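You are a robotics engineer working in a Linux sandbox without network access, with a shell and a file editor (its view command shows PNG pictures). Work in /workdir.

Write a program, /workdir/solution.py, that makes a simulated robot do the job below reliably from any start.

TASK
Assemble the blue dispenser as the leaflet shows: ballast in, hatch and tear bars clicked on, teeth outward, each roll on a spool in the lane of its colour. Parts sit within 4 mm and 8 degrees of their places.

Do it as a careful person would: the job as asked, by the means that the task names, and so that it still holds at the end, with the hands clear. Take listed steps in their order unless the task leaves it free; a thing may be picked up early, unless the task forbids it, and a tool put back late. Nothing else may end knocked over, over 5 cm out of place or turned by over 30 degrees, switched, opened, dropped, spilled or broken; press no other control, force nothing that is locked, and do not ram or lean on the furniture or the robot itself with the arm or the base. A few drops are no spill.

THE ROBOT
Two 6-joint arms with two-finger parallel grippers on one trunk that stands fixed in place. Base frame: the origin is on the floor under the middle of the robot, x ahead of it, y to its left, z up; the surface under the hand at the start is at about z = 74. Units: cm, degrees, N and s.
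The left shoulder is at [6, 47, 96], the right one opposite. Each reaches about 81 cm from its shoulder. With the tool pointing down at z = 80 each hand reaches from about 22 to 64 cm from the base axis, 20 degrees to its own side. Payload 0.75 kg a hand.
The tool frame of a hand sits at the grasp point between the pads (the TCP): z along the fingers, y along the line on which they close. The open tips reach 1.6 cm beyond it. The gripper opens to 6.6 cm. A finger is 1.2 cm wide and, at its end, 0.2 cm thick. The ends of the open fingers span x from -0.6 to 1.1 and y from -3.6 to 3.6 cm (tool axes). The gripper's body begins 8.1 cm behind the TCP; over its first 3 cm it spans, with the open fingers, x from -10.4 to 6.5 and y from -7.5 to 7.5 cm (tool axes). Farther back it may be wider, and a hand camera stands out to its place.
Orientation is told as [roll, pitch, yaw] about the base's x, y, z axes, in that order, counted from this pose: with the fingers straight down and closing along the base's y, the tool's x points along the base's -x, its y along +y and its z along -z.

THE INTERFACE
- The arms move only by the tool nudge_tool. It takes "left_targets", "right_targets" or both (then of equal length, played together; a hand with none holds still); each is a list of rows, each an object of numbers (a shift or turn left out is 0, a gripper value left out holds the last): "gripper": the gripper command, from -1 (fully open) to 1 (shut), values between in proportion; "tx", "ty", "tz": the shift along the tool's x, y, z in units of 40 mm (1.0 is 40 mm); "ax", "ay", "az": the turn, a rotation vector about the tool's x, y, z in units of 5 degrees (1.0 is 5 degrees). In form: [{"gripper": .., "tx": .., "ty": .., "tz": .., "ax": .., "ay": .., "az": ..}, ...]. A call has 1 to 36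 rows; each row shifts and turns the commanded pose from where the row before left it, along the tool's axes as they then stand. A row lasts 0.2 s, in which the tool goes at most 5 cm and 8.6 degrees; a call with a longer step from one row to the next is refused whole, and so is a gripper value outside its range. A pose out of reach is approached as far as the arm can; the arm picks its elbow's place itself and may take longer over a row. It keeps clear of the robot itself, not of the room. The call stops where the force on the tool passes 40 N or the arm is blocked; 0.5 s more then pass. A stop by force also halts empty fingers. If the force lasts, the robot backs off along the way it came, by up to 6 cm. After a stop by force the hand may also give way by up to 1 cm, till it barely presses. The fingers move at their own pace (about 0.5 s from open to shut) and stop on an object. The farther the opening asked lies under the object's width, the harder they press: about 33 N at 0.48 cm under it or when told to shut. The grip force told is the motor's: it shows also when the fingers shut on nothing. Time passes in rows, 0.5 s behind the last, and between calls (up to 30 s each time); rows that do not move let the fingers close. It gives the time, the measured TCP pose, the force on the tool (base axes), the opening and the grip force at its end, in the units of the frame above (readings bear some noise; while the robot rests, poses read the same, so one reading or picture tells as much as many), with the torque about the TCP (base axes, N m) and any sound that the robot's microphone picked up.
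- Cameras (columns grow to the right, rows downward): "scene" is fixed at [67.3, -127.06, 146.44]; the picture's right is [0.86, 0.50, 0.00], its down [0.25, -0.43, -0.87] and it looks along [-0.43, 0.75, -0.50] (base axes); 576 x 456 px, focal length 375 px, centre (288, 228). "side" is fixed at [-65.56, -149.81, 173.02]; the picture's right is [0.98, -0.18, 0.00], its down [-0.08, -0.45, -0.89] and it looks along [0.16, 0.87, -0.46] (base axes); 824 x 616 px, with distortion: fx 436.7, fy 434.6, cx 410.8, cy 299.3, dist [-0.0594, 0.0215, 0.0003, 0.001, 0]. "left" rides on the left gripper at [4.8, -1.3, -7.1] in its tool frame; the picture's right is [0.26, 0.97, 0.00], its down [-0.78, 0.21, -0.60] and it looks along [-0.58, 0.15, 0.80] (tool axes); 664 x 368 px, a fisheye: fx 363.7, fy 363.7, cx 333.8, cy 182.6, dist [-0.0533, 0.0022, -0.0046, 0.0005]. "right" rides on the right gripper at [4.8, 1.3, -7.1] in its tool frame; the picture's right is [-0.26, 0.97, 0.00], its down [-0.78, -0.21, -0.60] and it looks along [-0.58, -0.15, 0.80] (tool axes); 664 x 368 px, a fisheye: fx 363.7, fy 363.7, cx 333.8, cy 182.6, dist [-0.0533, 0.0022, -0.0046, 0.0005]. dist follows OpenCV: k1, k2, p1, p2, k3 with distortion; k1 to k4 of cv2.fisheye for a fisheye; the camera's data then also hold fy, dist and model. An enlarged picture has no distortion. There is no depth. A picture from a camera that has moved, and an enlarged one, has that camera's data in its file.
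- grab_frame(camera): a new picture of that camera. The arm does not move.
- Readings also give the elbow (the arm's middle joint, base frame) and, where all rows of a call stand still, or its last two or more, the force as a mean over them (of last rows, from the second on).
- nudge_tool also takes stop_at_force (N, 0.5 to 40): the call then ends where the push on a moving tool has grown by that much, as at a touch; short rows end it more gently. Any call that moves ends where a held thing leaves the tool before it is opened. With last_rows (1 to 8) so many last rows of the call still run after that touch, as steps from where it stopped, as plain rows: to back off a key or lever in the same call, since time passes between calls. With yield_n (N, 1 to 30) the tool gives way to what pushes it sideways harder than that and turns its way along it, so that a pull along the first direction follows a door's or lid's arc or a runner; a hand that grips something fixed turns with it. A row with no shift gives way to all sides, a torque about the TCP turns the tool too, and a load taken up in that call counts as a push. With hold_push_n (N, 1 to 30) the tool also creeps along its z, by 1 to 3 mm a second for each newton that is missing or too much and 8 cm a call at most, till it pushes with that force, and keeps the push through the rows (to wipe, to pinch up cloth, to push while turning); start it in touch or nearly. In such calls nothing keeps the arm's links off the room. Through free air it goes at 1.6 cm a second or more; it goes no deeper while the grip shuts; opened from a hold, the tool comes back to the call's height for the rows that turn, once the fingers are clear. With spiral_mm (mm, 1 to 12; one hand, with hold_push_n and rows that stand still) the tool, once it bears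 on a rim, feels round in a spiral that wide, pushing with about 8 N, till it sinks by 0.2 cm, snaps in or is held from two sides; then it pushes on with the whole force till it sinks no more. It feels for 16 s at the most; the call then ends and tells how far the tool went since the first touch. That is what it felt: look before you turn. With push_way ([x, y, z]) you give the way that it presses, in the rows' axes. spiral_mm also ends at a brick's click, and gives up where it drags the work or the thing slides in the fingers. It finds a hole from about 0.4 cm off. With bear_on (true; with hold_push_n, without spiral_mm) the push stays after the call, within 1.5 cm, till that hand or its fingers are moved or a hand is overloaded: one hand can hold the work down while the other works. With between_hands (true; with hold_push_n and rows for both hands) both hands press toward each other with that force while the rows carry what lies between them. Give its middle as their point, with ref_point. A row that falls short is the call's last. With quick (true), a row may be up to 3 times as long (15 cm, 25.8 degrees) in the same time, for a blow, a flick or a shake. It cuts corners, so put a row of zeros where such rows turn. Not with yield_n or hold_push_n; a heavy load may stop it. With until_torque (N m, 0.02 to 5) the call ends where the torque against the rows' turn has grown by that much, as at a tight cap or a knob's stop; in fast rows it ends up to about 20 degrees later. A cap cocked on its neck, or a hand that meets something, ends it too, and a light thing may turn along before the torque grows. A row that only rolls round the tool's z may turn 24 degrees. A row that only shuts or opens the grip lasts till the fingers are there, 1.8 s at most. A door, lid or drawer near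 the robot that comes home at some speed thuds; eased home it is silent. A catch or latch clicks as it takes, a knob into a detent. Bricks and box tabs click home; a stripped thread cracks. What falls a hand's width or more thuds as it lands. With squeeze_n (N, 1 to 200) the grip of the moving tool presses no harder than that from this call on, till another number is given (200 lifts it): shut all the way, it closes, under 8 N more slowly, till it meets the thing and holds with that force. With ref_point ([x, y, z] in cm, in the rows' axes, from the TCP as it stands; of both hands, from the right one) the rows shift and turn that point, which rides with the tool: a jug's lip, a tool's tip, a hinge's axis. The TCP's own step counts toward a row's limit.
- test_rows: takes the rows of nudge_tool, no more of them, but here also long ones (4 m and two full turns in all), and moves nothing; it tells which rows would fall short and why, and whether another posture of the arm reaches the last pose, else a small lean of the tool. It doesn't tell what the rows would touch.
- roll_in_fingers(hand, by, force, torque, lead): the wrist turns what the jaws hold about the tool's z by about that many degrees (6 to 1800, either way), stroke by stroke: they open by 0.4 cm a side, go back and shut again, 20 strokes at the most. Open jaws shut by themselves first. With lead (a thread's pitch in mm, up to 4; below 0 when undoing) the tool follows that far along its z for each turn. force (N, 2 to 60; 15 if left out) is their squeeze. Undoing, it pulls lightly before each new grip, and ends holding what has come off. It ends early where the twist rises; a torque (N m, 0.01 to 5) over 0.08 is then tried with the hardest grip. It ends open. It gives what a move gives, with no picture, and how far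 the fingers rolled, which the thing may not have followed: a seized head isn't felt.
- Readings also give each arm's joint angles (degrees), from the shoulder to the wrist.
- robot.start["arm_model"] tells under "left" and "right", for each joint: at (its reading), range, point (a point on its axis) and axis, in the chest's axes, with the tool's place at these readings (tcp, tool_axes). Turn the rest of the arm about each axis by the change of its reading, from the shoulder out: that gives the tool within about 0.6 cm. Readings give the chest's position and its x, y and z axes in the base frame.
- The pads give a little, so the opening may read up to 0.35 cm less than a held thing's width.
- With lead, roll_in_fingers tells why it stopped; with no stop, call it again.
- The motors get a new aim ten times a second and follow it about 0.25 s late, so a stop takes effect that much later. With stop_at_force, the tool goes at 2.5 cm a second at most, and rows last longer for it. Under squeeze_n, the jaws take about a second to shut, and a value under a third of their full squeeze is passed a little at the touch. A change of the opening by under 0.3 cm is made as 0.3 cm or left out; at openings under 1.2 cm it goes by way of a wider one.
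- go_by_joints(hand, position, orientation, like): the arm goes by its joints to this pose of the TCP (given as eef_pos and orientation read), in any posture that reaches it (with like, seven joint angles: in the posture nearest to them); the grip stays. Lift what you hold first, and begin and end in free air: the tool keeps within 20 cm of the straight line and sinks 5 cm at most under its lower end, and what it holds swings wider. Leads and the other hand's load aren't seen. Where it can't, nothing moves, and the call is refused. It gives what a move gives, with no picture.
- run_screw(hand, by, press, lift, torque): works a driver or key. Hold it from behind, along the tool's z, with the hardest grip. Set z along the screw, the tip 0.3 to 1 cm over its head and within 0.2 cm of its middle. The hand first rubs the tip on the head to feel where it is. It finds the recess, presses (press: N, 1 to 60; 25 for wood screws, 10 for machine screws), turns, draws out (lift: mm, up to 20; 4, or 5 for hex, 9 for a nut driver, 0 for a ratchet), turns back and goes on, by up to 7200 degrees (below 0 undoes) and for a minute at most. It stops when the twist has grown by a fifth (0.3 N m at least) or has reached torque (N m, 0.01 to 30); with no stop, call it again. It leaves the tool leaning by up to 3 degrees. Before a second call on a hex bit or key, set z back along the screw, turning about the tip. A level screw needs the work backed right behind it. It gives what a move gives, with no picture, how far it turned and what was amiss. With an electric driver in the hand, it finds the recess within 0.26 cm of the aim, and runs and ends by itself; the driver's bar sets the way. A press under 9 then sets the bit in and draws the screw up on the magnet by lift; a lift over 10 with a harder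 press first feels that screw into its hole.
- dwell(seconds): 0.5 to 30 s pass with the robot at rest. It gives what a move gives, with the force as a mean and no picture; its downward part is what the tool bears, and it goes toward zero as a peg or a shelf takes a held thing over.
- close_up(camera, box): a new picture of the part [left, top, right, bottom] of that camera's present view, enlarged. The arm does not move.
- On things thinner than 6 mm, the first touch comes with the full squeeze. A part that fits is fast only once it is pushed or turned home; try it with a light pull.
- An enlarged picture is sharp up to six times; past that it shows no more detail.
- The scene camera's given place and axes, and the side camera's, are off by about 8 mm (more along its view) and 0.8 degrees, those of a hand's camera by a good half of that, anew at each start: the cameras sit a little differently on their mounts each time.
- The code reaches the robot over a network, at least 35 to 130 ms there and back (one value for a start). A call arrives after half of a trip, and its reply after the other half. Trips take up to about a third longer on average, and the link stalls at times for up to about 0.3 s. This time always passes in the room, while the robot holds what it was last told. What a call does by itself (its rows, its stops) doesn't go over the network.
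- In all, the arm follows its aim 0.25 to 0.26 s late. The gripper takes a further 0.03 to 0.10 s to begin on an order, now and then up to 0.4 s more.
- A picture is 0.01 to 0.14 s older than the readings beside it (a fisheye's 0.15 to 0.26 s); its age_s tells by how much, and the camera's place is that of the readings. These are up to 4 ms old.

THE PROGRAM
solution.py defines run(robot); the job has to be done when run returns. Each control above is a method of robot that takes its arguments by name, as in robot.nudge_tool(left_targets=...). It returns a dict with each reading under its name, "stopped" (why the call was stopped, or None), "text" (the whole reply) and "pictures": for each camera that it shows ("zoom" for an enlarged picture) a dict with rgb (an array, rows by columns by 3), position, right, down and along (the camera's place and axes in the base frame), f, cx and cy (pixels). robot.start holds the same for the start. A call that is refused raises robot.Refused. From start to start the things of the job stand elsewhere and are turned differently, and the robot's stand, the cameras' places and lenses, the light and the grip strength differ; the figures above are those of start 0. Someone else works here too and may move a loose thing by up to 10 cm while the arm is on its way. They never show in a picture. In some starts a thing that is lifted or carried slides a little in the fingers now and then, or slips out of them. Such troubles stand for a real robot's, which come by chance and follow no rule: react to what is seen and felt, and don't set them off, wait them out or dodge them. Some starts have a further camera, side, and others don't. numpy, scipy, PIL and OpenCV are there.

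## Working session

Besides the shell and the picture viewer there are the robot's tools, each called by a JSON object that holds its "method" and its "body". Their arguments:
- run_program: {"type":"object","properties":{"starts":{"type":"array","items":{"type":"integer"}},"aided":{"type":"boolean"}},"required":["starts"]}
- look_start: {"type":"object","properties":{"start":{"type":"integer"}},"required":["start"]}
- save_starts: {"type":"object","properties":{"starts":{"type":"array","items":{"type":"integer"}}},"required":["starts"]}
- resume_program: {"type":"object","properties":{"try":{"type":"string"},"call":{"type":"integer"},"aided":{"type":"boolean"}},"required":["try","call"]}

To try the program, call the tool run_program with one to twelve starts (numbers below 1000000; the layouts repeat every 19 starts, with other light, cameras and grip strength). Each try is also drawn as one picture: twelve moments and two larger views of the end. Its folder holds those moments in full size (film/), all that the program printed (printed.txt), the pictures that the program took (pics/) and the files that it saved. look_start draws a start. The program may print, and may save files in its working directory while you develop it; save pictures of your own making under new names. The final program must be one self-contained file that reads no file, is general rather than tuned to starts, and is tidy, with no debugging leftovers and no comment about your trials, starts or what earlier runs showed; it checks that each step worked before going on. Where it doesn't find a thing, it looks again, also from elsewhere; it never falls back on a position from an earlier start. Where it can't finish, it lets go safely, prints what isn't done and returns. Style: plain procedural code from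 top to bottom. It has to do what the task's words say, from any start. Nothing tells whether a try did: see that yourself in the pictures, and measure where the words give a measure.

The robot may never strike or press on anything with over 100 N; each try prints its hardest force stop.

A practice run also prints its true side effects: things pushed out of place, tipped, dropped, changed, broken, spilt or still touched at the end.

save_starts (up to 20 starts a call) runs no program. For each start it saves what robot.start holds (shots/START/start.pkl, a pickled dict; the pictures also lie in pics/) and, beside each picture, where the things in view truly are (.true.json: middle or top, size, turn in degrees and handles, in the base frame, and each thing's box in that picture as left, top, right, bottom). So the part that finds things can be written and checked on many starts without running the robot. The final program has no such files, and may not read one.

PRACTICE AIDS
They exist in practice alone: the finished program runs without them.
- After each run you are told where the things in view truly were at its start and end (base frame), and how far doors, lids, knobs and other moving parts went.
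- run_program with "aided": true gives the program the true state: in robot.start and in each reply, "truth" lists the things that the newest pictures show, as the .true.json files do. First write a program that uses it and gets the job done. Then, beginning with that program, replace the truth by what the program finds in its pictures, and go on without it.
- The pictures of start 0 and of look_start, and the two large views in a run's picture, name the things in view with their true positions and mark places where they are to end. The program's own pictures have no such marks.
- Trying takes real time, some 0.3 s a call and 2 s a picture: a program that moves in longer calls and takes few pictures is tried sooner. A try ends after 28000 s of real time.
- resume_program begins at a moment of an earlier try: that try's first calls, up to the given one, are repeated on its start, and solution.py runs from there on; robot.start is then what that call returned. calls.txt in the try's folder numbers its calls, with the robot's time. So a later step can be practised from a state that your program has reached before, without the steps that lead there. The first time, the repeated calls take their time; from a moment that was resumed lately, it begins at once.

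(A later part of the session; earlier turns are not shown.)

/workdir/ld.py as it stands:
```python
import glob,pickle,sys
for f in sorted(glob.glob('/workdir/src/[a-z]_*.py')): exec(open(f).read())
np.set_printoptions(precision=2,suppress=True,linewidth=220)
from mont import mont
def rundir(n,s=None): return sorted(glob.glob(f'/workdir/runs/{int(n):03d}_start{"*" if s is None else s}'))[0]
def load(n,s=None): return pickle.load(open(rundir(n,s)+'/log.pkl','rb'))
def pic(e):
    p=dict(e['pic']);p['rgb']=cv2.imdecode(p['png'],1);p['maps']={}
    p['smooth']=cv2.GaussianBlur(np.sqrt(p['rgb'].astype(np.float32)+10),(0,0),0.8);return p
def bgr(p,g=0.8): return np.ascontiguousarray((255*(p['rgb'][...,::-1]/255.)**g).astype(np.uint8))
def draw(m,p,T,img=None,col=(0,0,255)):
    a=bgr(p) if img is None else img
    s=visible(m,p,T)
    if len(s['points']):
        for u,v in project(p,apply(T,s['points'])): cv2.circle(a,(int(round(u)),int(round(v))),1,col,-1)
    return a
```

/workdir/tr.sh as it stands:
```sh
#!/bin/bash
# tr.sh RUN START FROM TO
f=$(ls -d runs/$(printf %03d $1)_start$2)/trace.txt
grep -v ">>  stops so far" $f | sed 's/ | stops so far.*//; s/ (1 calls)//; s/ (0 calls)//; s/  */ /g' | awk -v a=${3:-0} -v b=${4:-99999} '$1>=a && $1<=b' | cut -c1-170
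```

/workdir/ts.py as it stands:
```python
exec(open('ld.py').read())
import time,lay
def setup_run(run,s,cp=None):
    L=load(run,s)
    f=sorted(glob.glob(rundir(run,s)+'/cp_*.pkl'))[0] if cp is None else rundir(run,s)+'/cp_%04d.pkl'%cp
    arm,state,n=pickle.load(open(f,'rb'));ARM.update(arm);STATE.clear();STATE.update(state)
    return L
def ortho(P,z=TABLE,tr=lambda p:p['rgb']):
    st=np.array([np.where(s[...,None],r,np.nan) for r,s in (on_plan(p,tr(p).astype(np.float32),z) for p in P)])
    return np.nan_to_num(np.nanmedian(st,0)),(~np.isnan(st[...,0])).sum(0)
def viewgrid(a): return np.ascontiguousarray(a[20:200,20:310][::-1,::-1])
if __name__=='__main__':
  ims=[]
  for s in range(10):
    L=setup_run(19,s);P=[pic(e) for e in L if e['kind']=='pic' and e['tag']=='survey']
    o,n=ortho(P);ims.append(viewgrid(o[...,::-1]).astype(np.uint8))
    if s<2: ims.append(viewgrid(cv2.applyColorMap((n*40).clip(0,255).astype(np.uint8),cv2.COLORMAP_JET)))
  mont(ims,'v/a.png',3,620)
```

```bash
cd /workdir && cat src/g_plan.py
```

```text
# ---------------------------------------------------------------- choosing grasps

TILTS = (0, 14, -14, 26, -26, 36, -36, 44, -44, 50, -50)
# Where the fingertips go, the axis along which they close, the width there, the opening to come with, a cost.
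PINCHES = {"ballast": [((0, 0, 1.4), 1, 1.15, 2.4, 0), ((0, 0, 1.35), 0, 4.95, OPEN, 5)],
           "hatch": [((0, 0, 0.92), 1, 1.15, 3.0, 0), ((0, 0, 0.92), 0, 4.25, 6.0, 5)],
           "bar": [((0, 0, 0.3), 0, 3.35, 5.0, 0), ((0, -0.3, 0.35), 1, 2.0, 3.8, 20)],
           "spool": [((0, 0, 0.5), 1, 1.6, 3.2, 0)],
           "roll": [((0, 4.615, 0.4), 1, 1.5, 3.4, 0)], "reel": [((0, 4.355, 0.42), 1, 1.9, 3.4, 0)]}
FINGERTIPS = ((0, 0, 0), 1, 0, 0, 0)
ROUGH_PINCHES = {"ballast": [((x, 0, 0.6), *across, 0) for x in (-3.7, 3.7) for across in ((1, 2.75, 4.6), (2, 1.15, 2.8))]
                 + [((0, 0, 1.65), 1, 1.15, 3.0, 0), ((0, 0, 1.65), 0, 4.95, OPEN, 0)],
                 "hatch": [((x, 0, 0.55), 1, 3.7, 5.4, 0) for x in (-4.2, 4.2)] + [((x, 0, 0.37), 2, 0.7, 2.2, 0) for x in (-3.8, 3.8)]
                 + [((0, 0, 1.25), 1, 1.15, 3.0, 0), ((0, 0, 1.25), 0, 4.25, 6.0, 0)],
                 "bar": [((0, 0, 0.55), 0, 3.35, 4.5, 0), ((0, -0.25, 0.6), 1, 2.0, 3.4, 0), ((0, 0, 0.55), 2, 1.1, 2.6, 0)],
                 "spool": [((0, 0, 0.85), 1, 1.6, 3.2, 0), ((0, 2.9, 0), 2, 3.0, 5.0, 0)],
                 "roll": [((0, 4.615, 0.7), 1, 1.5, 3.4, 0), ((0, 4.3, 0), 2, 3.0, 5.0, 0)],
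                 "reel": [((0, 4.355, 0.75), 1, 2.0, 3.4, 0), ((0, 3.3, 0), 2, 3.0, 5.4, 0)]}


def grasp(pinch, tip, axes, cost, out, rough=False):
    """A way to hold a thing, in the thing's frame: G is the tool's pose, out the way by which it comes and goes."""
    return dict(zip(("point", "axis", "width", "opening"), pinch), G=pose(tip - axes @ TIP, axes), cost=pinch[4] + cost,
                out=np.array(out), rough=rough)


def backed(hold, distance):
    return pose(distance * hold["out"]) @ hold["G"]


def grasps_from_above(kind):
    """Grasps for a thing that stands upright; each may lean about the line on which the fingers close."""
    result = []
    for pinch, tilt, flip in itertools.product(PINCHES[kind], TILTS, (0, 180)):
        axes = turn("z", 90 * (pinch[1] == 0) + flip) @ DOWN @ turn("y", tilt)
        tip = pinch[0] + np.r_[0.55 * (kind in ("roll", "reel")) * axes[:2, 2], 0.5 * abs(axes[2, 0])]
        hard_to_measure = kind == "bar" and 0 < tilt < 45
        result.append(grasp(pinch, tip, axes, (tilt / 25) ** 2 + 2 * hard_to_measure, (0, 0, 1)))
    return result


def pokes():
    """Ways to bring the shut fingertips down on the origin."""
    leans = [turn("z", yaw) @ DOWN @ turn("y", tilt) for yaw in range(0, 360, 20) for tilt in TILTS]
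    return [grasp(FINGERTIPS, np.sign(axes[2, 0]) * axes[:, 0] / 2, axes, 10 * axes[2, 0] ** 2, (0, 0, 1)) for axes in leans]


def grasps_across_faces():
    """Grasps over both faces of a roll and the rim of its spool."""
    pinch = ((0, 3.15, 0), 2, 3.0, OPEN, 0)
    leans = [(turn("z", skew) @ turn("x", 90) @ turn("z", flip), (skew / 10) ** 2) for skew in (0, 12, -12, 24, -24) for flip in (0, 180)]
    return [dict(grasp(pinch, pinch[0], axes, cost, -axes[:, 2]), height=10.7) for axes, cost in leans]


def rough_grasps(thing):
    """Grasps, some of them askew, that only serve to fetch a thing that has fallen over or lies in a tight place."""
    lying, result = thing["T"][:3, :3], []
    samples = STATE["random"].uniform((-1, -1, -52, -0.4), (1, 1, 52, 0.7), (1200, 4))
    for pinch, (skew, slant, tilt, depth), flip in itertools.product(ROUGH_PINCHES[thing["kind"]], samples, (0, 180)):
        line, skew, slant = lying[:, pinch[1]], skew * (16 if pinch[1] == 0 else 32), 24 * slant * abs(slant)
        rise = np.degrees(np.arcsin(line[2].clip(-1, 1))) + slant
        overlap = 0.55 + depth + np.radians(0.3 * abs(tilt) - 0.5 * pinch[2] * abs(slant))
        if abs(rise) < 50 and overlap > 0.35:
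            level = lying.T @ turn("z", heading(line) - 90 + skew) @ turn("x", rise)
            axes = level @ turn("z", flip) @ DOWN @ turn("y", tilt)
            cost = (tilt / 25) ** 2 + (skew / 12) ** 2 + (slant / 6) ** 2 + ((1.1 - overlap) / 0.25) ** 2
            result.append(grasp(pinch, pinch[0] - depth * level[:, 2], axes, cost, level[:, 2], True))
    return result


def alike(kind, T):
    """The poses in which a thing looks the same as at T."""
    angles = range(0, 360, 10) if kind in ROUND else (0,) if kind == "bar" else (0, 180)
    return np.array([T @ flat(0, 0, angle, 0) for angle in angles])


def distances(thing, points):
    """How near each point comes to a thing's solids; below zero inside."""
    local = apply(inv(thing["T"]), points)
    corners = np.vstack(hulls(thing))
    near = np.all((local > corners.min(0) - 2) & (local < corners.max(0) + 2), axis=1)
    result = np.full(len(points), 2.0)
    if near.any():
        result[near] = np.min([(local[near] @ own[:, :3].T + own[:, 3]).max(1) for own in MODELS[thing["kind"]]["planes"]], axis=0)
    return result


def crowding(T, opening, things, ground):
    """How tight the room is round a hand at T; infinite where it would touch something."""
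    own = hand_points(opening)
    points, margin = apply(T, own), 0.07 * (TIP[2] - own[:, 2])
    if headroom(points - np.outer(margin, (0, 0, 1)), ground) < 0.2:
        return np.inf
    room = min([1.0] + [(distances(thing, points) - margin).min() for thing in things])
    return np.inf if room < 0.08 else 0.3 / room - 0.3


def effort(hand, poses, height=4.5):
    """The strain of coming down to these poses from a height."""
    return np.maximum(strain(hand, poses), strain(hand, lifted(poses, height)))


def options_for(holds, poses, things, extra=None, hands=HANDS):
    """For each hand and grasp that works at one of a thing's poses: (cost, hand, grasp, the index of the pose)."""
    ground, result = heights(0.5, ()), []
    for hand, hold in itertools.product(hands, holds):
        opening = hold["opening"] if extra is None else min(OPEN, hold["width"] + extra)
        costs, best = effort(hand, poses @ hold["G"], hold.get("height", 4.5)) + hold["cost"] / 2, (np.inf,)
        for i in np.argsort(costs):
            if costs[i] >= best[0]:
                break
            cost = costs[i] + crowding(poses[i] @ hold["G"], opening, things, ground)
            best = (cost, hand, hold, i) if cost < best[0] else best
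        result += [best] * (len(best) > 1)
    return sorted(result, key=lambda option: option[0])


def free_spots(thing):
    """Poses in which a thing can be put down on the table, by place and turn, and how tight each is; infinite if it is taken."""
    free = STATE["tabletop"] & (heights(1.0, standing(thing)) <= TABLE)
    room = ndimage.distance_transform_edt(free) * CELL
    places = PLAN[(room > 1) & np.all(cells(PLAN) % np.where(room < 5, 2, 4)[..., None] == 0, axis=2) & (PLAN[..., 0] < 76)]
    turns = np.array([flat(0, 0, yaw) @ RESTS[thing["kind"]][0] for yaw in range(0, 360, 15)])
    spots = pose(np.c_[places, np.zeros(len(places))])[:, None] @ turns
    corners = np.array(hulls(thing)[0])
    rim = np.vstack([(corners + np.roll(corners, shift, axis=0)) / 2 for shift in (0, 4)] + [corners / 2])
    points = np.moveaxis(spots[..., :2, :3] @ rim.T + spots[..., :2, 3:], -2, -1)
    spare = room[tuple(np.moveaxis(cells(points), -1, 0))].min(-1)
    return spots[spare.any(1)], np.where(spare > 0, 6 / (spare + 1), np.inf)[spare.any(1)]


def stopover(thing, picks, places):
    """Where to put a thing down between one of the picks and one of the grasps that can place it."""
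    spots, tight = free_spots(thing)
    things, ground, drop = standing(thing), heights(0.5, ()), 0.8 if thing.get("hand") else 0.2
    first, second = (np.array([cost + (tight + hold["cost"]) / 2 + effort(hand, spots @ hold["G"]) for cost, hand, hold, _ in options])
                     for options in (picks, places))
    then = np.broadcast_to(second.min(0).argmin(1)[:, None] if thing["kind"] in ROUND else np.arange(tight.shape[1]), tight.shape)
    totals = first.min(0) + np.take_along_axis(second.min(0), then, 1) + 0.03 * norm(spots[..., :2, 3] - (32, 0), axis=-1)

    def roomiest(options, costs, T):
        return cheapest((costs[k] - costs.min() + crowding(T @ options[k][2]["G"], options[k][2]["opening"], things, ground), options[k])
                        for k in np.argsort(costs)[:8] if costs[k] < np.inf)[:2]

    best = (np.inf, None, None)
    for i, j in zip(*np.unravel_index(np.argsort(totals, axis=None)[:600], totals.shape)):
        if totals[i, j] >= best[0]:
            break
        cost, pick = roomiest(picks, first[:, i, j], lifted(spots[i, j], drop))
        if totals[i, j] + cost < best[0]:
            cost += totals[i, j] + roomiest(places, second[:, i, then[i, j]], spots[i, then[i, j]])[0]
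            best = (cost, pick, spots[i, j]) if cost < best[0] else best
    return best


def held_grasp(thing):
    """The grasp in which a thing is held, as last measured."""
    return dict(thing["hold"], G=inv(thing["in_hand"]), cost=0)


def either_way_up(T):
    return np.vstack([alike("roll", T), alike("roll", T @ pose(axes=turn("y", 180)))])


def partners(kind, given, offers):
    """Which of the offered (cost, grasp) leave room for a hand that holds on: (cost, turn of the thing, grasp)."""
    leaving = cKDTree(np.vstack([apply(backed(given, back), hand_points(opening))
                                 for back, opening in ((0, given["width"]), (0, given["opening"]), (2, given["opening"]))]))
    result = []
    for cost, hold in offers:
        own = hand_points(hold["opening"])
        for spin in either_way_up(np.eye(4)) if kind in ROUND else alike(kind, np.eye(4)):
            room = min((leaving.query(apply(spin @ backed(hold, back), own), distance_upper_bound=6)[0] + 0.15 * own[:, 2]).min()
                       for back in (0, 3, 6))
            if room > (1.0 if kind == "bar" else 1.4):
                result.append((cost + hold["cost"] / 2 + 2 / room, spin, hold))
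    return result


def meeting(thing, pick, offers):
    """Where the other hand can take a thing over, in one of the offered (cost, grasp). Returns a cost and
    the thing's pose there, the turn of the thing to which the grasp applies, and the grasp."""
    _, giver, given, _ = pick
    options, ground, reel = partners(thing["kind"], given, offers), heights(2.0), thing["kind"] == "reel"
    if not options:
        return np.inf, None
    angles = STATE["random"].uniform((-180, 90 * reel, -180), (180, 180 - 90 * reel, 180), (30000, 3))
    poses = pose(STATE["random"].uniform((26, -20, 82), (52, 20, 104), (30000, 3)),
                 Rotation.from_euler("ZYZ", angles, degrees=True).as_matrix())

    def awkward(hand, hold, at):
        cost = np.maximum(*(strain(hand, at @ backed(hold, back)) for back in (0, 6)))
        return cost + (reel and hold["axis"] == 2) * (np.arccos(at[..., 2, 1].clip(-1, 1)) / 0.6) ** 2

    def in_free_air(hand, T, points):
        return headroom(arm_points(hand, joints_for(hand, T), points), ground) > 3

    laden, empty = hand_points(OPEN, dict(thing, in_hand=inv(given["G"]))), hand_points(OPEN)
    off_table = widened(~STATE["tabletop"], 4)[tuple(cells(poses[:, :3, 3]).T)]
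    giving = awkward(giver, given, poses) + (poses[:, 2, 3] - 82) / 6 + (poses[:, 1, 3] / 12) ** 2 + 4 * off_table
    best = [i for i in np.argsort(giving)[:1200] if giving[i] < np.inf and in_free_air(giver, poses[i] @ given["G"], laden)]
    totals = np.array([cost + giving[best] + awkward(OTHER[giver], hold, poses[best] @ spin) for cost, spin, hold in options])
    for i, j in zip(*np.unravel_index(np.argsort(totals, axis=None)[:1000], totals.shape)) if best else ():
        T, (_, spin, hold) = poses[best[j]], options[i]
        if totals[i, j] < np.inf and in_free_air(OTHER[giver], T @ spin @ hold["G"], empty):
            return totals[i, j], (T, spin, hold)
    return np.inf, None


def cheapest(ways):
    return min(ways, key=lambda way: way[0], default=(np.inf, None, None, None))


def unlike(picks, count):
    """So many of the picks, the best first, that differ in their hand, pinch or lean."""
    result = []
    for pick in picks:
        if all(pick[1] != other[1] or np.any(np.array(gap(pick[2]["G"], other[2]["G"])) > (2, 30)) for other in result):
            result.append(pick)
    return result[:count]


def detours(thing, picks, holds, places, stuck):
    """Ways from the picks to a grasp that can place the thing, by way of the table or of the other hand.
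    For a thing that is stuck, or as a last resort, any spot will do where it can be taken properly."""
    ways, proper = [], [(45 if stuck else 150, hand, hold, None) for hand in HANDS for hold in holds[:18]]
    for targets in (places, proper) if picks and thing["kind"] != "reel" else ():
        cost, pick, spot = stopover(thing, picks[:20] + unlike(picks[20:], 20), targets)
        ways.append((cost + 8, pick, "put down", spot))
    for count, pick in enumerate(unlike(picks, 70)):
        if count >= 12 and cheapest(ways)[0] < 50:
            break
        direct = [(place[0], place[2]) for place in places if place[1] != pick[1]]
        for toll, offers in ((10, direct[:12]), (26 + places[0][0], [(0, hold) for hold in holds if hold["cost"] % 5 < 2.2])):
            toll += pick[0] + (0 if thing["kind"] in ("roll", "reel") else 20)
            if toll + 3 < cheapest(ways)[0]:
                cost, detail = meeting(thing, pick, offers)
                ways.append((toll + cost, pick, "pass", detail))
    return ways


def plan(thing, goals, extra, things):
    """A cost, the pick to begin with, and what to do once the thing is held: ("place", the index of a goal),
    ("put down", a spot on the table) or ("pass", a meeting with the other hand)."""
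    kind, upright = thing["kind"], grasps_from_above(thing["kind"])
    holds = grasps_across_faces() if kind == "reel" else upright
    places = options_for(holds, goals, things, extra)
    if not places:
        raise Trouble("no hand reaches the place of the %s" % kind)
    if thing.get("hand"):
        hold = held_grasp(thing)
        picks = [(0, thing["hand"], hold, None)]
        usable = [] if hold["rough"] or (kind == "reel" and hold["axis"] != 2) else [hold]
        ways = [(place[0] - 8, picks[0], "place", place[3]) for place in options_for(usable, goals, things, extra, [thing["hand"]])]
    else:
        poses = alike(kind, thing["T"])
        picks = options_for(upright, poses, things) if thing["T"][2, 2] > 0.85 else []
        ways = [(pick[0] + place[0], pick, "place", place[3]) for pick in picks for place in places
                if pick[1] == place[1] and pick[2] is place[2]]
    stuck = all(pick[2]["rough"] for pick in picks)
    if cheapest(ways)[0] > 14:
        ways += detours(thing, picks, holds, places, stuck)
    if cheapest(ways)[0] > 60 and not thing.get("hand"):
        ways += detours(thing, options_for(rough_grasps(thing), poses, things + [thing]), holds, places, stuck)
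    return cheapest(ways)
```

```bash
cd /workdir && ./tr.sh 31 55 110 296 | grep -v "fit \|settle" | head -100
```

```text
 110 see_seat [ 0.09 -0.11 0.07] ang 0.7
 110 CHECKPOINT
 110 ===== fit_hatch real 397 clock 252.5
 110 plan (inf None None None)
 110 make_room hatch . 1.00
 110 plan (173.34 (6.64 left w4.2/t39! 1) put down [41. 21. 74.])
 110 move_away spool hatch
 110 plan (1.13 (0.56 left w1.6/t14 33) place 0)
 110 take spool (0.56 left w1.6/t14 33)
 120 seize 1.46 (7 calls)
 122 plan (-7.59 (0 left w1.6/t14 None) place 0)
 122 put_down spool [51. 23. 76.2]
 126 press 3/10 [31.1 12.17 0.86] ang 0.6 F [3.9, -1.6, 7.3]
 127 press 1/6 [31.1 12.17 0.86] ang 0.6 F [2.6, -2.3, 6.6]
 127 let_go spool 1.60
 129 plan (176.69 (8.02 left w4.2/t46! 1) put down [55. 6. 74.])
 129 take hatch (8.02 left w4.2/t46! 1)
 137 seize 4.39 (6 calls)
 139 plan (60.71 (0 left w4.2/t44! None) put down [55. 6. 74.])
 139 put_down hatch [55. 6. 74.]
 143 press 3/10 [17.11 2.09 -1.32] ang 113.2 F [-16.1, 10.0, 7.7]
 144 press 1/6 [17.1 2.06 -1.32] ang 113.2 F [-11.6, 6.6, 6.1]
 144 let_go hatch 1.60
 146 plan (168.59 (2.82 left w1.1/t26 1) put down [40. 21. 74.])
 146 take hatch (2.82 left w1.1/t26 1)
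 153 seize 1.09 (5 calls)
 155 plan (164.73 (0 left w1.1/t26 None) put down [40. 21. 74.])
 155 put_down hatch [40. 21. 74.]
 159 press 3/10 [25.17 21.77 -1.3 ] ang 66.0 F [-4.8, 5.4, 8.4]
 160 press 1/6 [25.17 21.77 -1.3 ] ang 66.0 F [-4.7, 3.1, 8.8]
 160 let_go hatch 1.60
 162 plan (164.20 (0.59 left w1.1/t0 0) put down [40. 21. 74.])
 162 take hatch (0.59 left w1.1/t0 0)
 169 seize 1.09 (5 calls)
 171 plan (163.61 (0 left w1.1/t0 None) put down [40. 21. 74.])
 171 put_down hatch [40. 21. 74.]
 175 press 3/10 [25.1 21.72 -1.2 ] ang 65.5 F [0.5, -0.4, 9.6]
 176 press 1/6 [25.1 21.72 -1.2 ] ang 65.5 F [-0.1, -0.9, 6.7]
 176 let_go hatch 1.60
 178 plan (164.20 (0.59 left w1.1/t0 0) put down [40. 21. 74.])
 178 take hatch (0.59 left w1.1/t0 0)
 184 seize 1.09 (4 calls)
 186 plan (163.61 (0 left w1.1/t0 None) put down [40. 21. 74.])
 186 put_down hatch [40. 21. 74.]
 190 press 3/10 [24.75 21.64 -1.2 ] ang 65.5 F [-2.1, 2.1, 9.9]
 191 press 1/6 [24.75 21.64 -1.21] ang 65.5 F [-1.0, 1.3, 5.3]
 191 let_go hatch 1.60
 193 plan (164.02 (0.41 left w1.1/t0 0) put down [40. 21. 74.])
 193 take hatch (0.41 left w1.1/t0 0)
 200 seize 1.09 (5 calls)
 202 plan (163.61 (0 left w1.1/t1 None) put down [40. 21. 74.])
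 202 put_down hatch [40. 21. 74.]
 206 press 3/10 [24.87 21.65 -1.23] ang 66.0 F [0.0, -1.0, 7.6]
 207 press 1/6 [24.87 21.65 -1.23] ang 66.0 F [-1.1, -0.8, 6.9]
 207 let_go hatch 1.60
 209 plan (164.05 (0.44 left w1.1/t0 1) put down [40. 21. 74.])
 209 take hatch (0.44 left w1.1/t0 1)
 217 seize 1.09 (6 calls)
 219 CHECKPOINT
 219 recover
 219 set_aside hatch
 221 press 3/30 [ 8.56 20.98 5.99] ang 114.0 F [3.2, -3.5, 4.4]
 222 press 3/20 [ 8.76 20.92 2.13] ang 114.0 F [2.0, -1.6, 5.3]
 223 press 1/6 [ 8.73 20.96 1.81] ang 114.0 F [2.2, -2.1, 5.3]
 223 let_go hatch 2.00
 225 take_survey .
 258 inspect hatch .
 263 inspect hatch [34.24 5.81] -> [('hatch', array([ 34.2, 5.9, 74. , -0. , -0. , -174.5]), np.False_)] (5 calls)
 263 take_stock body[45,-8] roll[43,29] roll[62,27] roll[35,-39] spool[45,14] spool[35,14] spool[51,23] board[45,14] ballast[50,-11] bar[44,-40] bar[40,-26] bar[53,-33] h
 263 plan (2.52 (1.51 right w1.1/t26 1) place 0)
 263 take hatch (1.51 right w1.1/t26 1)
 272 seize 1.09 (6 calls)
 274 plan (-7.52 (0 right w1.1/t27 None) place 0)
 274 line_up hatch body [ 0. -5.4 3.3] 0.90
 277 see_seat [-0.38 0.1 3.05] ang 1.3
 283 see_seat [ 0.08 -0.02 0.85] ang 0.6
 289 see_seat [0.04 0.05 0.77] ang 0.6
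 290 dip -0.05: [0.03 0.01 0.25] ang 0.4
 291 press 4/6 [0.05 0.01 0.24] ang 0.4 F [0.5, 0.5, 7.9]
 291 before 
 292 >> heard: snap
 292 bear_down 20 [ 0.04 -0. 0.09] ang 3.1 F [8.6, 3.8, 21.6] 
 293 bear_down 6 [0.02 0.03 0.09] ang 1.8 F [-9.7, -5.3, 9.7] 
 293 let_go hatch 1.00
 295 confirm right hatch body [ 0. -5.4 3.3] 0.40
 296 see_seat [-0.01 0.01 0.08] ang 1.6
 296 CHECKPOINT
 296 ===== fit_bar real 1165 clock 749.0
 296 plan (0.91 (0.41 right w3.4/t0 0) place 0)
 296 take bar (0.41 right w3.4/t0 0)
```

```bash
cd /workdir && cat th.py; cat src/c_room.py
```

```text
exec(open('ts.py').read().split("if __name__")[0])
KN=(('body', 'body'), ('weight', 'ballast'), ('hatch', 'hatch'), ('tear', 'bar'), ('board', 'board'), ('roll', 'roll'), ('axle', 'spool'))
def truths(s):
    o=[]
    for t in lay.truth(s%19):
        k=[b for a,b in KN if a in t['name'] and 'bundle' not in t['name']]
        if k: o.append((k[0],np.array(t['centre']),t['yaw'],t['name']))
    return o

# ---------------------------------------------------------------- what stands on the table, and ways round it

CELL, CORNER, GRID = 0.5, np.array([0.0, -95.0]), (230, 360)
PLAN = CORNER + CELL * np.moveaxis(np.indices(GRID), 0, -1)     # the place of each cell
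BULK = {"body": [(8.9, -10.75, -2.3, 3.8), (7.5, -10.75, -8.0, 8.2), (8.9, -2.4, -0.7, 6.8), (8.9, -0.7, 9.0, 9.2),
                 (8.9, 9.0, 10.75, 7.4)],
        "ballast": [(4.9, -1.4, 1.4, 2.1)], "hatch": [(5.4, -1.9, 1.9, 1.8)], "bar": [(1.7, -1.0, 1.0, 1.1)],
        "board": [(3.6, -14.0, 14.0, 1.2)]}
ROUND = {"roll": (5.4, 1.5), "spool": (3.75, 1.5), "reel": (5.4, 1.5)}


def lattice(x0, x1, y0, y1, z0, z1, step=2.0):
    sides = [np.linspace(a, b, 1 + int(np.ceil((b - a) / step))) for a, b in ((x0, x1), (y0, y1), (z0, z1))]
    return [p for p in itertools.product(*sides) if any(v in (side[0], side[-1]) for v, side in zip(p, sides))]


GRIPPER = np.array(lattice(-2.2, 2.4, -7.2, 7.2, -10.2, -7.8) + lattice(3.5, 6.4, -2.6, 2.6, -9.2, -6.6)
                   + lattice(-10.5, -5, -2.2, 2.2, -13.3, -8.9) + lattice(-2.6, 2.6, -2.4, 2.4, -21, -11, 2.6))


def cells(points):
    return np.clip(np.round((np.asarray(points)[..., :2] - CORNER) / CELL).astype(int), 0, np.array(GRID) - 1)


def hulls(thing):
    """Corner points of the blocks that a thing fills, in its own frame."""
    if thing["kind"] in ROUND:
        drums = [ROUND[thing["kind"]]] + [(0.4, 2.2)] * (thing["kind"] != "roll")
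        return [circle(radius, -half, 16) + circle(radius, half, 16) for radius, half in drums]
    return [box(-half, half, y0, y1, 0, top) for half, y0, y1, top in BULK[thing["kind"]]]


def outline(thing):
    return np.vstack([apply(where(thing), corners) for corners in hulls(thing)])


def known(*kinds):
    return [thing for thing in STATE["things"] if thing["kind"] in kinds]


def held():
    return [thing for thing in STATE["things"] if thing.get("hand")]


def standing(*without):
    """The things that no hand holds, but for these."""
    return [thing for thing in STATE["things"] if not thing.get("hand") and not any(thing is other for other in without)]


def footprint(points):
    return cv2.fillConvexPoly(np.zeros(GRID, np.uint8), cv2.convexHull(cells(points)[:, ::-1].astype(np.int32)), 1) > 0


def widened(image, margin):
    size = 2 * int(round(margin / CELL)) + 1
    return cv2.dilate(image.astype(np.float32), cv2.getStructuringElement(cv2.MORPH_ELLIPSE, (size, size))).astype(image.dtype)


def heights(margin, things=None):
    """How high the room is filled over each cell of the table, widened by a margin."""
    result = STATE["clutter"]
    for thing in standing() if things is None else things:
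        for corners in hulls(thing):
            points = apply(thing["T"], corners)
            result = np.maximum(result, footprint(points) * points[:, 2].max())
    return widened(result, margin)


def hand_points(opening, load=None):
    """Points over the gripper, the fingers and a held thing, in the tool frame."""
    corners = np.array(fingers(opening, 1.0)).reshape(2, 2, 4, 3)
    rims = np.concatenate([corners, (corners[:, :, [0, 1]] + corners[:, :, [2, 3]]) / 2], axis=2)
    points = [GRIPPER] + [(rims[:, 0] + back * (rims[:, 1] - rims[:, 0])).reshape(-1, 3)
                          for back in (0, 0.4, 0.8, 1.3, 1.9, 2.6, 3.4, 4.2, 5, 6, 7, 8)]
    if load is not None:
        points += [apply(load["in_hand"], corners) for corners in hulls(load)]
    return np.vstack(points)


def arm_points(hand, q, points):
    """The hand's points in the room, and those of the forearm's underside."""
    offset = ARM[hand]["calibration"][0]
    T, places = forward(hand, q + offset)[:2]
    forearm = np.linspace(places[2], places[4], 8)
    return np.vstack([apply(T, points), forearm - (0, 0, 4), forearm + (0, 0, 2)])


def headroom(points, ground):
    return (points[:, 2] - ground[tuple(cells(points).T)]).min()


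def route(hand, start, goal, opening):
    """Joint readings from start to goal that keep clear of the room and the other arm, or None."""
    own = hand_points(opening, ARM[hand]["holds"])
    other = ARM[OTHER[hand]]
    neighbour = cKDTree(arm_points(OTHER[hand], other["q"], hand_points(other["opening"], other["holds"])))
    ground = heights(2.0)

    def room(q):
        points = arm_points(hand, q, own)
        return min(headroom(points, ground), neighbour.query(points, distance_upper_bound=9)[0].min() - 2)

    def rising(q):
        """The way straight up from q until the hand is over everything near it."""
        T, path = true_pose(hand, q), [q]
        while headroom(arm_points(hand, path[-1], own), ground) < 2.5 and len(path) < 12 \
                and strain(hand, lifted(T, len(path))) < np.inf:
            path.append(joints_for(hand, lifted(T, len(path))))
        return path

    def raised(q, height):
        T = true_pose(hand, q)
        inward = np.r_[(SHOULDER[hand] - T[:3, 3])[:2], 0]
        options = [pose(inward / norm(inward) * pull + (0, 0, height)) @ T for pull in (0, 1, 2, 3.5, 6, 9)]
        return next((joints_for(hand, option) for option in options if strain(hand, option) < np.inf), q)

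    leaving, arriving = rising(start), rising(goal)[::-1]
    start, goal = leaving[-1], arriving[0]
    first, last = room(start) - 0.3, room(goal) - 0.3
    ways = [[]] + [[raised(start, up), raised(goal, over)] for up, over in ((3, 3), (7, 7), (12, 4), (4, 12), (13, 13), (19, 19))]
    for lean, height in itertools.product(((0, 80), (-20, 95), (10, 60)), (6, 12)):
        ways.append([raised(start, height)] + [np.r_[q[0], lean, q[3], 90, q[5]] for q in (start, goal)] + [raised(goal, height)])
    for aside in STATE["random"].normal(size=(150, 2, 6)) * np.linspace(6, 24, 150)[:, None, None]:
        ways.append(list((aside + (start, goal)).clip(JOINT_MIN + 8, JOINT_MAX - 8)))
    best = (-1.5, None)
    for way in ways:
        stops = [start] + way + [goal]
        path = [q for a, b in zip(stops, stops[1:]) for q in joint_line(hand, a, b)]
        spares = (room(q) - min(3.5, first + np.abs(q - start).max() / 8, last + np.abs(q - goal).max() / 8) for q in path)
        spares = list(itertools.takewhile(lambda spare: spare > best[0] + 0.3, spares))
        if len(spares) == len(path):
            best = (min(spares), leaving[1:] + path + arriving)
        if best[0] > -0.4:
            break
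    return best[1]


def travel(hand, T, opening=None):
    """Brings the fingers to T through free air."""
    arm, goal = ARM[hand], joints_for(hand, T)
    for _ in range(3):
        path = route(hand, arm["q"], goal, max(arm["opening"], opening or 0))
        if path is None:
            raise Trouble("there is no free way for the %s arm" % hand)
        far = np.abs(path[-1] - path[max(0, len(path) - 5)]) > 1
        if not follow(hand, path, opening):
            arm["command"] = np.where(far, arm["q"] + SAG + arm["side"] * SLACK / 2, arm["command"])
            return
    raise Trouble("the %s arm is held up on its way" % hand)


def park(hand):
    T = pose((29, np.sign(SHOULDER[hand][1]) * 42, 98), DOWN)
    if gap(tool(hand), T)[0] > 5:
        travel(hand, T)
```

```bash
cd /workdir && cat src/f_survey.py
```

```text
# ---------------------------------------------------------------- finding things on the table

FINE, LEVELS, FIELD = 0.2, np.arange(0, 4.6, 0.5), np.array([330, 500])
WANTED = {"roll": 3, "spool": 3, "board": 1, "hatch": 1, "ballast": 1, "bar": 3}
RESTS = {"roll": [pose((0, 0, 1.5))], "spool": [pose((0, 0, 2.2)), pose((0, 0, 2.7))], "board": [pose()],
         "hatch": [pose()], "ballast": [pose()], "bar": [pose()]}


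def take_survey(places):
    """Pictures of these places, each from the hand on its side or else from the one that is free."""
    pictures = []
    for hand in HANDS[::-1]:
        for x, y in places:
            if ((y > 0) == (hand == "left") or held()) and not ARM[hand]["holds"] and go_and_see(hand, (x, y, TABLE), 40):
                pictures.append(wide_view(hand))
    return pictures


def whole_table():
    rows = [[(x, known("body")[0]["T"][1, 3] + y) for x in (34, 51, 68)] for y in (32, 15, -4, -22, -40)]
    return [place for i, row in enumerate(rows) for place in row[::(-1) ** i]]


def bare_table(pictures):
    """For each cell, the share of the pictures that show the table's own warm colour there."""
    near = norm(PLAN - known("body")[0]["T"][:2, 3], axis=2) < 32
    votes, views = np.zeros(GRID), np.zeros(GRID)
    for hand in {picture["hand"] for picture in pictures}:
        plans = [on_plan(picture, np.log(picture["rgb"] + np.float32(8)), TABLE) for picture in pictures if picture["hand"] == hand]
        sample = np.vstack([colours[shown & near] for colours, shown in plans])
        usual = ARM[hand].setdefault("table", np.median(sample[sample[:, 0] - sample[:, 2] > 0.05], axis=0))
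        for colours, shown in plans:
            red, green, blue = np.moveaxis(colours, 2, 0)
            least = np.where((usual[0] > np.log(235)) & (red > np.log(260)), 0.03, 0.6 * (usual[0] - usual[2]))
            votes += shown * ((red - blue > least) & (np.abs(2 * green - red - blue) < 0.35) & (red > usual[0] - 0.55))
            views += shown
    return votes / np.maximum(views, 1)


def map_clutter(bare):
    """Takes what is neither bare table nor a known thing for a heap that rises from its rim."""
    table = widened(~widened(bare < 0.3, 2), 2)
    within = np.maximum.accumulate(table, axis=0) & np.maximum.accumulate(table[:, ::-1], axis=1)[:, ::-1]
    things = np.any([footprint(outline(thing)) for thing in standing()], axis=0)
    odd = ndimage.binary_opening(bare < np.select([widened(things, 1.5), widened(things, 7)], [0, 0.3], 0.65))
    behind = np.maximum.accumulate(~widened(~(odd & within), 2.5), axis=0)
    unknown = odd & (within | behind) & (PLAN[..., 0] > 33) | (PLAN[..., 0] > 88)
    heap = ndimage.distance_transform_edt(~widened(~widened(unknown, 2.5), 2.5)) * CELL
    STATE["clutter"] = TABLE + np.where(PLAN[..., 0] < 18.5, 9.5, np.minimum(2.5 * (heap > 0) + 1.5 * heap, 27))
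    patches = ndimage.label(ndimage.binary_opening(bare > 0.8, iterations=2) | widened(things, 2))[0]
    top = ndimage.binary_fill_holes(patches == patches[tuple(cells(known("body")[0]["T"][:3, 3]))])
    STATE["tabletop"] |= ~widened(~top, 2.5) | footprint(np.vstack([outline(thing) for thing in standing()]))


def edge_volume(pictures, corner):
    """Edges that the pictures agree on, at each height over the table; an edge's angle is twice its normal's."""
    coarse = corner + FINE * (np.moveaxis(np.indices(FIELD // 5), 0, -1) * 5 + 2)
    edges, views = np.zeros((len(LEVELS), *FIELD), np.complex64), np.zeros((len(LEVELS), *FIELD), np.float32)
    for picture, (i, level) in itertools.product(pictures, enumerate(LEVELS)):
        points = apply(inv(picture["camera"]), np.c_[coarse.reshape(-1, 2), np.full(coarse[..., 0].size, TABLE + level)])
        shown = ndimage.binary_erosion(in_sight(picture, points).reshape(FIELD // 5)).repeat(5, 0).repeat(5, 1)
        at = cv2.resize(project(picture, points).astype(np.float32).reshape(coarse.shape), None, fx=5, fy=5)
        image = cv2.remap(picture["smooth"], at, None, cv2.INTER_LINEAR)
        slope = np.sum(np.square(cv2.Sobel(image, cv2.CV_32F, 0, 1) + 1j * cv2.Sobel(image, cv2.CV_32F, 1, 0)), axis=2)
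        edges[i] += shown * slope / (np.abs(slope) + 12)
        views[i] += shown
    return ndimage.gaussian_filter(edges / np.maximum(views, 2), (0, 0.8, 0.8))


def likely_places(kind, edges, corner, count, bonus):
    """The poses at which a kind of thing best fits the edges, each with its score."""
    model = MODELS[kind].get("from_afar", MODELS[kind])
    step = 360 if kind in ROUND else min(40 / norm(model["points"], axis=1).max(), 15)
    padded = np.pad(edges, ((0, 0), (80, 80), (80, 80)))
    in_hole = np.zeros(FIELD + 160)
    for spool in known("spool", "reel") if kind == "board" else ():
        cv2.circle(in_hole, np.round((spool["T"][:2, 3] - corner) / FINE + 80).astype(int)[::-1].tolist(), 2, 0.1, -1)
    poses, best, which = [], np.zeros(FIELD), np.zeros(FIELD, int)
    for rest in RESTS[kind]:
        seen = thinned(model, ~hidden(model["planes"], model["points"], apply(inv(rest), (0, 0, 60))))
        seen = thinned(seen, np.random.default_rng(0).permutation(len(seen["points"]))[:120])
        for yaw in np.arange(0, 360 if kind == "bar" else 180, step):
            T = flat(0, 0, yaw, 0) @ rest
            points, ways = apply(T, seen["points"]), seen["ways"] @ T[:3, :3].T
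            spots = np.round(points[:, [2, 0, 1]] / (0.5, FINE, FINE) + (0, 80, 80)).astype(int).clip(0, (len(LEVELS) - 1, 160, 160))
            normals = (-np.square(ways[:, 0] - 1j * ways[:, 1]) / len(ways)).astype(np.complex64)
            score = sum(padded[i, u:u + FIELD[0], v:v + FIELD[1]] * normal for (i, u, v), normal in zip(spots, normals)).real + bonus
            for u, v in np.round(np.outer(HOLES, T[:2, 1]) / FINE + 80).astype(int):
                score += in_hole[u:u + FIELD[0], v:v + FIELD[1]]
            best, which = np.maximum(best, score), np.where(score > best, len(poses), which)
            poses.append(T)
    peaks = np.argwhere((best == ndimage.maximum_filter(best, 15)) & (best > 0.1))
    peaks = peaks[np.argsort(-best[tuple(peaks.T)])[:count]]
    return [(best[tuple(peak)], flat(*(corner + FINE * peak), 0) @ poses[which[tuple(peak)]]) for peak in peaks]


def best_views(thing, pictures):
    """The pictures that show most of a thing, the nearest first."""
    shares = [in_sight(picture, apply(inv(picture["camera"]), outline(thing))).mean() for picture in pictures]
    ranks = [norm(picture["camera"][:3, 3] - thing["T"][:3, 3]) - 100 * share for picture, share in zip(pictures, shares)]
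    return [pictures[i] for i in np.argsort(ranks)[:3] if shares[i] >= 0.5]


def colour_at(points, pictures):
    """Red and blue against green at points of the room."""
    samples = []
    for picture in pictures:
        local = apply(inv(picture["camera"]), points)
        pixels = project(picture, local)[in_sight(picture, local)].round().astype(int)
        samples.append(np.log(picture["rgb"][pixels[:, 1], pixels[:, 0]] + 8.0))
    red, green, blue = np.median(np.vstack(samples), axis=0)
    return np.array([red - green, blue - green])


def read_lane_colours(pictures):
    body = known("body")[0]
    pictures = [screened(picture, [body]) for picture in pictures]
    STATE["lane colours"] = [colour_at(apply(body["T"], [(x + along, -2.82, 3.85) for along in np.linspace(-1, 1, 9)]), pictures)
                             for x in LANES]


def missing(kind):
    return max(0, WANTED[kind] - len(known(kind, "reel") if kind in ROUND else known(kind)))


def add(thing, pictures):
    if thing["kind"] == "roll":
        thing["colour"] = colour_at(apply(thing["T"], circle(4.75, 1.5)), best_views(thing, pictures) or pictures)
    STATE["things"].append(thing)


def recognise(pictures, bare):
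    """Adds the things that the job needs and that are not known yet, as far as the pictures show them."""
    corner = np.array([18, known("body")[0]["T"][1, 3] - 54])
    edges = edge_volume(pictures, corner)
    field = tuple(np.moveaxis(cells(corner + FINE * np.moveaxis(np.indices(FIELD), 0, -1)), -1, 0))
    for kind in filter(missing, WANTED):
        others = [thing for thing in standing() if thing["kind"] != "board" and not (kind == "spool" and thing["kind"] == "roll")]
        taken = widened(np.any([footprint(outline(thing)) for thing in others], axis=0), 0.5)
        blank = taken if kind in ROUND else taken | widened(~widened(bare > 0.3, 3.5), 4)
        islands = (ndimage.gaussian_filter(bare, 4) - ndimage.gaussian_filter(bare, 1)) * ~blank * (kind == "bar") / 3
        views = [screened(picture, others) for picture in pictures]
        found = []
        for score, T in likely_places(kind, edges * ~blank[field], corner, missing(kind) + 3, islands[field]):
            thing = dict(kind=kind, T=T)
            fits = [refine(kind, T, picture, ON_TOP) for picture in best_views(thing, views)]
            if fits:
                move(thing, best_fit(fits)[1])
                own = footprint(outline(thing))
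                ring = widened(own, 2) & ~widened(own, 1) & ~taken
                apart = 0.5 if kind in ("roll", "board") else (np.sum(bare[ring] > 0.3) + 1) / (ring.sum() + 2) - np.mean(bare[own] > 0.3)
                found.append((score + np.mean([quality for quality, _ in fits]) + apart / 2, len(found), thing))
        for score, _, thing in sorted(found, reverse=True):
            alone = all(norm((thing["T"] - other["T"])[:2, 3]) > 2.5 for other in known(kind))
            if alone and missing(kind) and score > (1.0 if kind == "board" else 1.15):
                add(thing, views)


def ways_to_lie(kind, place):
    """Poses in which a thing that has fallen may lie on the table or on something low: for each lean, every turn."""
    leans = [turn("x", angle) for angle in ((0, 14, 28, 90) if kind in ROUND else (0, 90, 135, 180, 225, 270))]
    for axes in leans + [turn("y", 90), turn("y", -90)] * (kind == "bar"):
        corners = np.vstack(hulls(dict(kind=kind))) @ axes.T
        lying = pose(-np.r_[corners.mean(0)[:2], corners[:, 2].min() - 0.6 * (kind in ROUND)], axes)
        yield np.array([flat(*place, yaw) @ lying for yaw in range(0, 360, 6)])


def lying_poses(kind, place, picture):
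    """The best match and pose that a picture shows near a place, for each way in which a thing may lie."""
    fits = [refine(kind, where(roll), picture, TUMBLED) for roll in known("roll") if kind == "spool" and norm(where(roll)[:2, 3] - place) < 5]
    camera, eye = picture["camera"], picture["camera"][:3, 3]
    scale = picture["f"] / norm(eye - (*place, TABLE))
    shrink = int(1 + scale * np.ptp(MODELS[kind]["points"][:, 0]) / 55)
    for way in ways_to_lie(kind, place):
        for T in search(MODELS[kind], picture, inv(camera) @ way, 7 * scale, shrink)[:2 if tipped(way[0]) else 4]:
            T = camera @ T
            T[:3, 3] = eye + (T[:3, 3] - eye) * (way[0, 2, 3] - eye[2]) / (T[2, 3] - eye[2])
            fits.append(refine(kind, T, picture, TUMBLED if kind in ROUND else UNSETTLED if tipped(way[0]) else ON_TOP))
    return [(quality, T) for quality, T in fits if quality >= SURE
            and all(gap(T, where(twin))[0] > (3.5 if kind in ROUND else 2) for twin in known(kind, "reel"))]


def evidence(kind, fitted, picture):
    """How many of a picture's edges a fit explains; an upright pose is the likelier one."""
    quality, T = fitted
    count = len(visible(MODELS[kind], picture, inv(picture["camera"]) @ T)["points"])
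    return (quality - 0.35) * count * (1.3 if tipped(T) < 5 else 1)


def inspect(kind, place):
    """Looks closely from two sides for a thing that may lie any way up near a place, and adds it if it is there."""
    pictures, found = [], []
    for slant in (0, 35):
        try:
            picture = look_at(np.r_[place, TABLE + 1], 10, slant)
        except Trouble:
            return
        picture = screened(picture, [thing for thing in STATE["things"] if thing["kind"] != "board"])
        found += [(evidence(kind, fitted, picture), fitted[1]) for fitted in lying_poses(kind, place, picture)]
        if not found:
            return
        place = best_fit(found)[1][:2, 3]
        pictures.append(picture)
    checks = [[refine(kind, T, picture, UNSETTLED / 2) for picture in pictures] for _, T in found]
    best = np.argmax([sum(evidence(kind, fitted, picture) for fitted, picture in zip(fits, pictures)) for fits in checks])
    if min(quality for quality, _ in checks[best]) > SURE + 0.1:
        T = found[best][1]
        T = T @ pose(axes=turn("x", 180 * (kind in ROUND and T[2, 2] < 0)))
        rests = [flat(*T[:2, 3], heading(T[:3, 0])) @ rest for rest in RESTS[kind]]
        rest = min(rests, key=lambda rest: gap(rest, T)[0])
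        fallen = gap(rest, T)[0] > 0.4 or tipped(T) > 5
        add(dict(kind=kind, T=T if fallen else rest, fallen=fallen), pictures)


def odd_places(bare):
    """Places on the table where something lies that is not known, beginning where a thing was last lost."""
    unexplained = STATE["tabletop"] & (bare < 0.6) & ~widened(np.any([footprint(outline(thing)) for thing in standing()], axis=0), 1.5)
    amount = ndimage.gaussian_filter(unexplained.astype(float), 2 / CELL)
    lost = STATE.get("lost at", known("body")[0]["T"][:2, 3])
    places = sorted(PLAN[(amount == ndimage.maximum_filter(amount, 17)) & (amount > 0.03)], key=lambda place: norm(place - lost))
    return [lost] + places[:6]


def holes():
    return [board["T"] @ pose((0, y, 2.7)) for board in known("board") for y in HOLES]


def in_hole(spool):
    return not (spool.get("hand") or spool.get("fallen")) and spool["T"][2, 3] > TABLE + 2.5


def still_there(thing, pictures):
    fits = [refine(thing["kind"], thing["T"], among_others(picture, thing), ON_TOP) for picture in best_views(thing, pictures)]
    if fits and best_fit(fits)[0] >= SURE and thing["kind"] == "board":
        move(thing, best_fit(fits)[1])
    return not fits or best_fit(fits)[0] >= SURE


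def take_stock(pictures):
    """Brings the list of things and the map of the table up to date."""
    body = known("body")[0]
    if not still_there(body, pictures):
        move(body, find_body()["T"])
    if "lane colours" not in STATE:
        read_lane_colours(pictures)
    for thing in standing(body):
        if "seat" not in thing and not still_there(thing, pictures):
            forget(thing)
    bare, sure = bare_table(pictures), list(STATE["things"])
    recognise(pictures, bare)
    map_clutter(bare)
    for thing in standing(*sure):
        if "lost at" in STATE and thing["kind"] != "board":
            STATE["things"] = [other for other in STATE["things"] if other is not thing]
            inspect(thing["kind"], thing["T"][:2, 3])
    for place, kind in itertools.product(odd_places(bare), WANTED):
        if missing(kind) and kind != "board":
            inspect(kind, place)
    for spool in known("spool"):
        if not spool.get("fallen"):
            spool["T"][2, 3] = TABLE + (2.7 if any(norm((hole - spool["T"])[:2, 3]) < 2 for hole in holes()) else 2.2)
    map_clutter(bare)
```

```bash
cd /workdir && cat ts.py | head -60; cat off2.py; ls runs/031_start55
```

```text
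exec(open('ld.py').read())
import time,lay
def setup_run(run,s,cp=None):
    L=load(run,s)
    f=sorted(glob.glob(rundir(run,s)+'/cp_*.pkl'))[0] if cp is None else rundir(run,s)+'/cp_%04d.pkl'%cp
    arm,state,n=pickle.load(open(f,'rb'));ARM.update(arm);STATE.clear();STATE.update(state)
    return L
def ortho(P,z=TABLE,tr=lambda p:p['rgb']):
    st=np.array([np.where(s[...,None],r,np.nan) for r,s in (on_plan(p,tr(p).astype(np.float32),z) for p in P)])
    return np.nan_to_num(np.nanmedian(st,0)),(~np.isnan(st[...,0])).sum(0)
def viewgrid(a): return np.ascontiguousarray(a[20:200,20:310][::-1,::-1])
if __name__=='__main__':
  ims=[]
  for s in range(10):
    L=setup_run(19,s);P=[pic(e) for e in L if e['kind']=='pic' and e['tag']=='survey']
    o,n=ortho(P);ims.append(viewgrid(o[...,::-1]).astype(np.uint8))
    if s<2: ims.append(viewgrid(cv2.applyColorMap((n*40).clip(0,255).astype(np.uint8),cv2.COLORMAP_JET)))
  mont(ims,'v/a.png',3,620)
exec(open('th.py').read())
def setup(s):
    STATE.clear();STATE.update(things=[],random=np.random.default_rng(0))
    for h in HANDS: ARM[h]=dict(calibration=np.array([np.zeros(6),FLEX,np.zeros(6)]),holds=None,opening=6.6,q=np.array([0,0,90,0,90,0.]))
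    seen=[]
    for k,c,yaw,name in truths(s):
        z=c[2] if k in ROUND else 74.13 if k=='body' else 74
        t=dict(kind=k,T=flat(c[0],c[1],yaw,z),name=name)
        if k=='bar': t['T']=t['T']@pose((0,.3,0))
        if k=='roll': t['lane']=['cream','purple','red'].index(name.split()[0])
        STATE['things'].append(t)
    STATE['clutter']=TABLE+np.where(PLAN[...,0]<18.5,9.5,0.)
    STATE['tabletop']=footprint(np.vstack([outline(t) for t in standing()]))
def tl(o): return '%s%d/%d%s'%(o[1][0],round(np.degrees(np.arccos(min(1,abs(o[2]['G'][2,2]))))),round(o[2]['width']*10),'!'*o[2]['rough'])
def sim(t,goals,things,extra):
    out=[]
    for _ in range(8):
        try:
            c,pick,act,arg=plan(t,goals,extra,standing(t))
            if c==np.inf: raise Trouble('inf')
        except Trouble as e: t['hand']=None;return ' '.join(out)+' NONE %s'%e
        if not t.get('hand'):
            out.append('%s(%.0f)'%(tl(pick),pick[0]));t.update(hand=pick[1],hold=pick[2],in_hand=inv(pick[2]['G']));continue
        if act=='place':
            T=goals[arg]@inv(t['in_hand']);out.append('=%.0f/%.0f'%(np.degrees(np.arccos(-T[2,2])),effort(t['hand'],T)));t['T']=goals[arg];t['hand']=None;return ' '.join(out)
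        if act=='put down': t['T']=arg;t['hand']=None;out.append('>[%d,%d]'%tuple(arg[:2,3]))
        else:
            t0=time.time()
            try: T,spin,hold=arg
            except Trouble as e: t['hand']=None;return ' '.join(out)+' NOMEET'
            g=t['hand'];o=OTHER[g]
            out.append('pass[%d,%d,%d top%.0f s%.0f,%.0f]'%(*T[:3,3],np.degrees(np.arccos((T@spin)[2,1])),strain(g,T@inv(t['in_hand'])),strain(o,T@spin@hold['G'])))
            t.update(hand=o,hold=hold,in_hand=inv(hold['G']))
    t['hand']=None
    return ' '.join(out)+' LOOP'
if __name__=='__main__':
  for s in map(int,sys.argv[1:]):
    t0=time.time();setup(s);body=known('body')[0];B=body['T'];o=[]
    t=known('ballast')[0];o.append('W '+sim(t,alike('ballast',B@pose((0,-5.36,2.3))),standing(t),.4));t['T']=B@pose((0,-5.36,1.05))
    t=known('hatch')[0];o.append('H '+sim(t,alike('hatch',B@pose((0,-5.36,3.34))),standing(t),1.0))
    left=list(LANES)
    for t in sorted(known('bar'),key=lambda t:t['T'][0,3]):
        G=np.array([B@pose((x,-9.525,6.99)) for x in left]);o.append('B '+sim(t,G,standing(t),.8));left.pop(int(norm(G[:,:3,3]-t['T'][:3,3],axis=1).argmin()))
    board=known('board')[0]
    for t in sorted(known('roll'),key=lambda t:t['lane']):
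        S=[x for x in known('spool') if x['T'][2,3]>76.5]
        if not S:
            sp=known('spool')[0];G=np.vstack([alike('spool',board['T']@pose((0,y,2.7))) for y in HOLES]);o.append('S '+sim(sp,G,standing(sp),1));S=[sp]
        G=np.vstack([alike('roll',lifted(x['T'],1.3)) for x in S]);o.append('\n    R '+sim(t,G,standing(t),1.5))
        sp=min(S,key=lambda x:norm(x['T'][:2,3]-t['T'][:2,3]));STATE['things']=standing(sp);t['kind']='reel';t['T']=sp['T']
        G=either_way_up(B@pose((LANES[t['lane']],3.77,6.92),turn('y',90)));o.append('L '+sim(t,G,standing(t),1.0))
    print(s,'%.0fs'%(time.time()-t0),' | '.join(o),flush=True)
calls.txt
cp_0065.pkl
cp_0110.pkl
cp_0219.pkl
cp_0296.pkl
cp_0335.pkl
cp_0363.pkl
cp_0401.pkl
cp_0487.pkl
cp_0570.pkl
film
film.png
log.pkl
pics
printed.txt
solution.py
trace.txt
```

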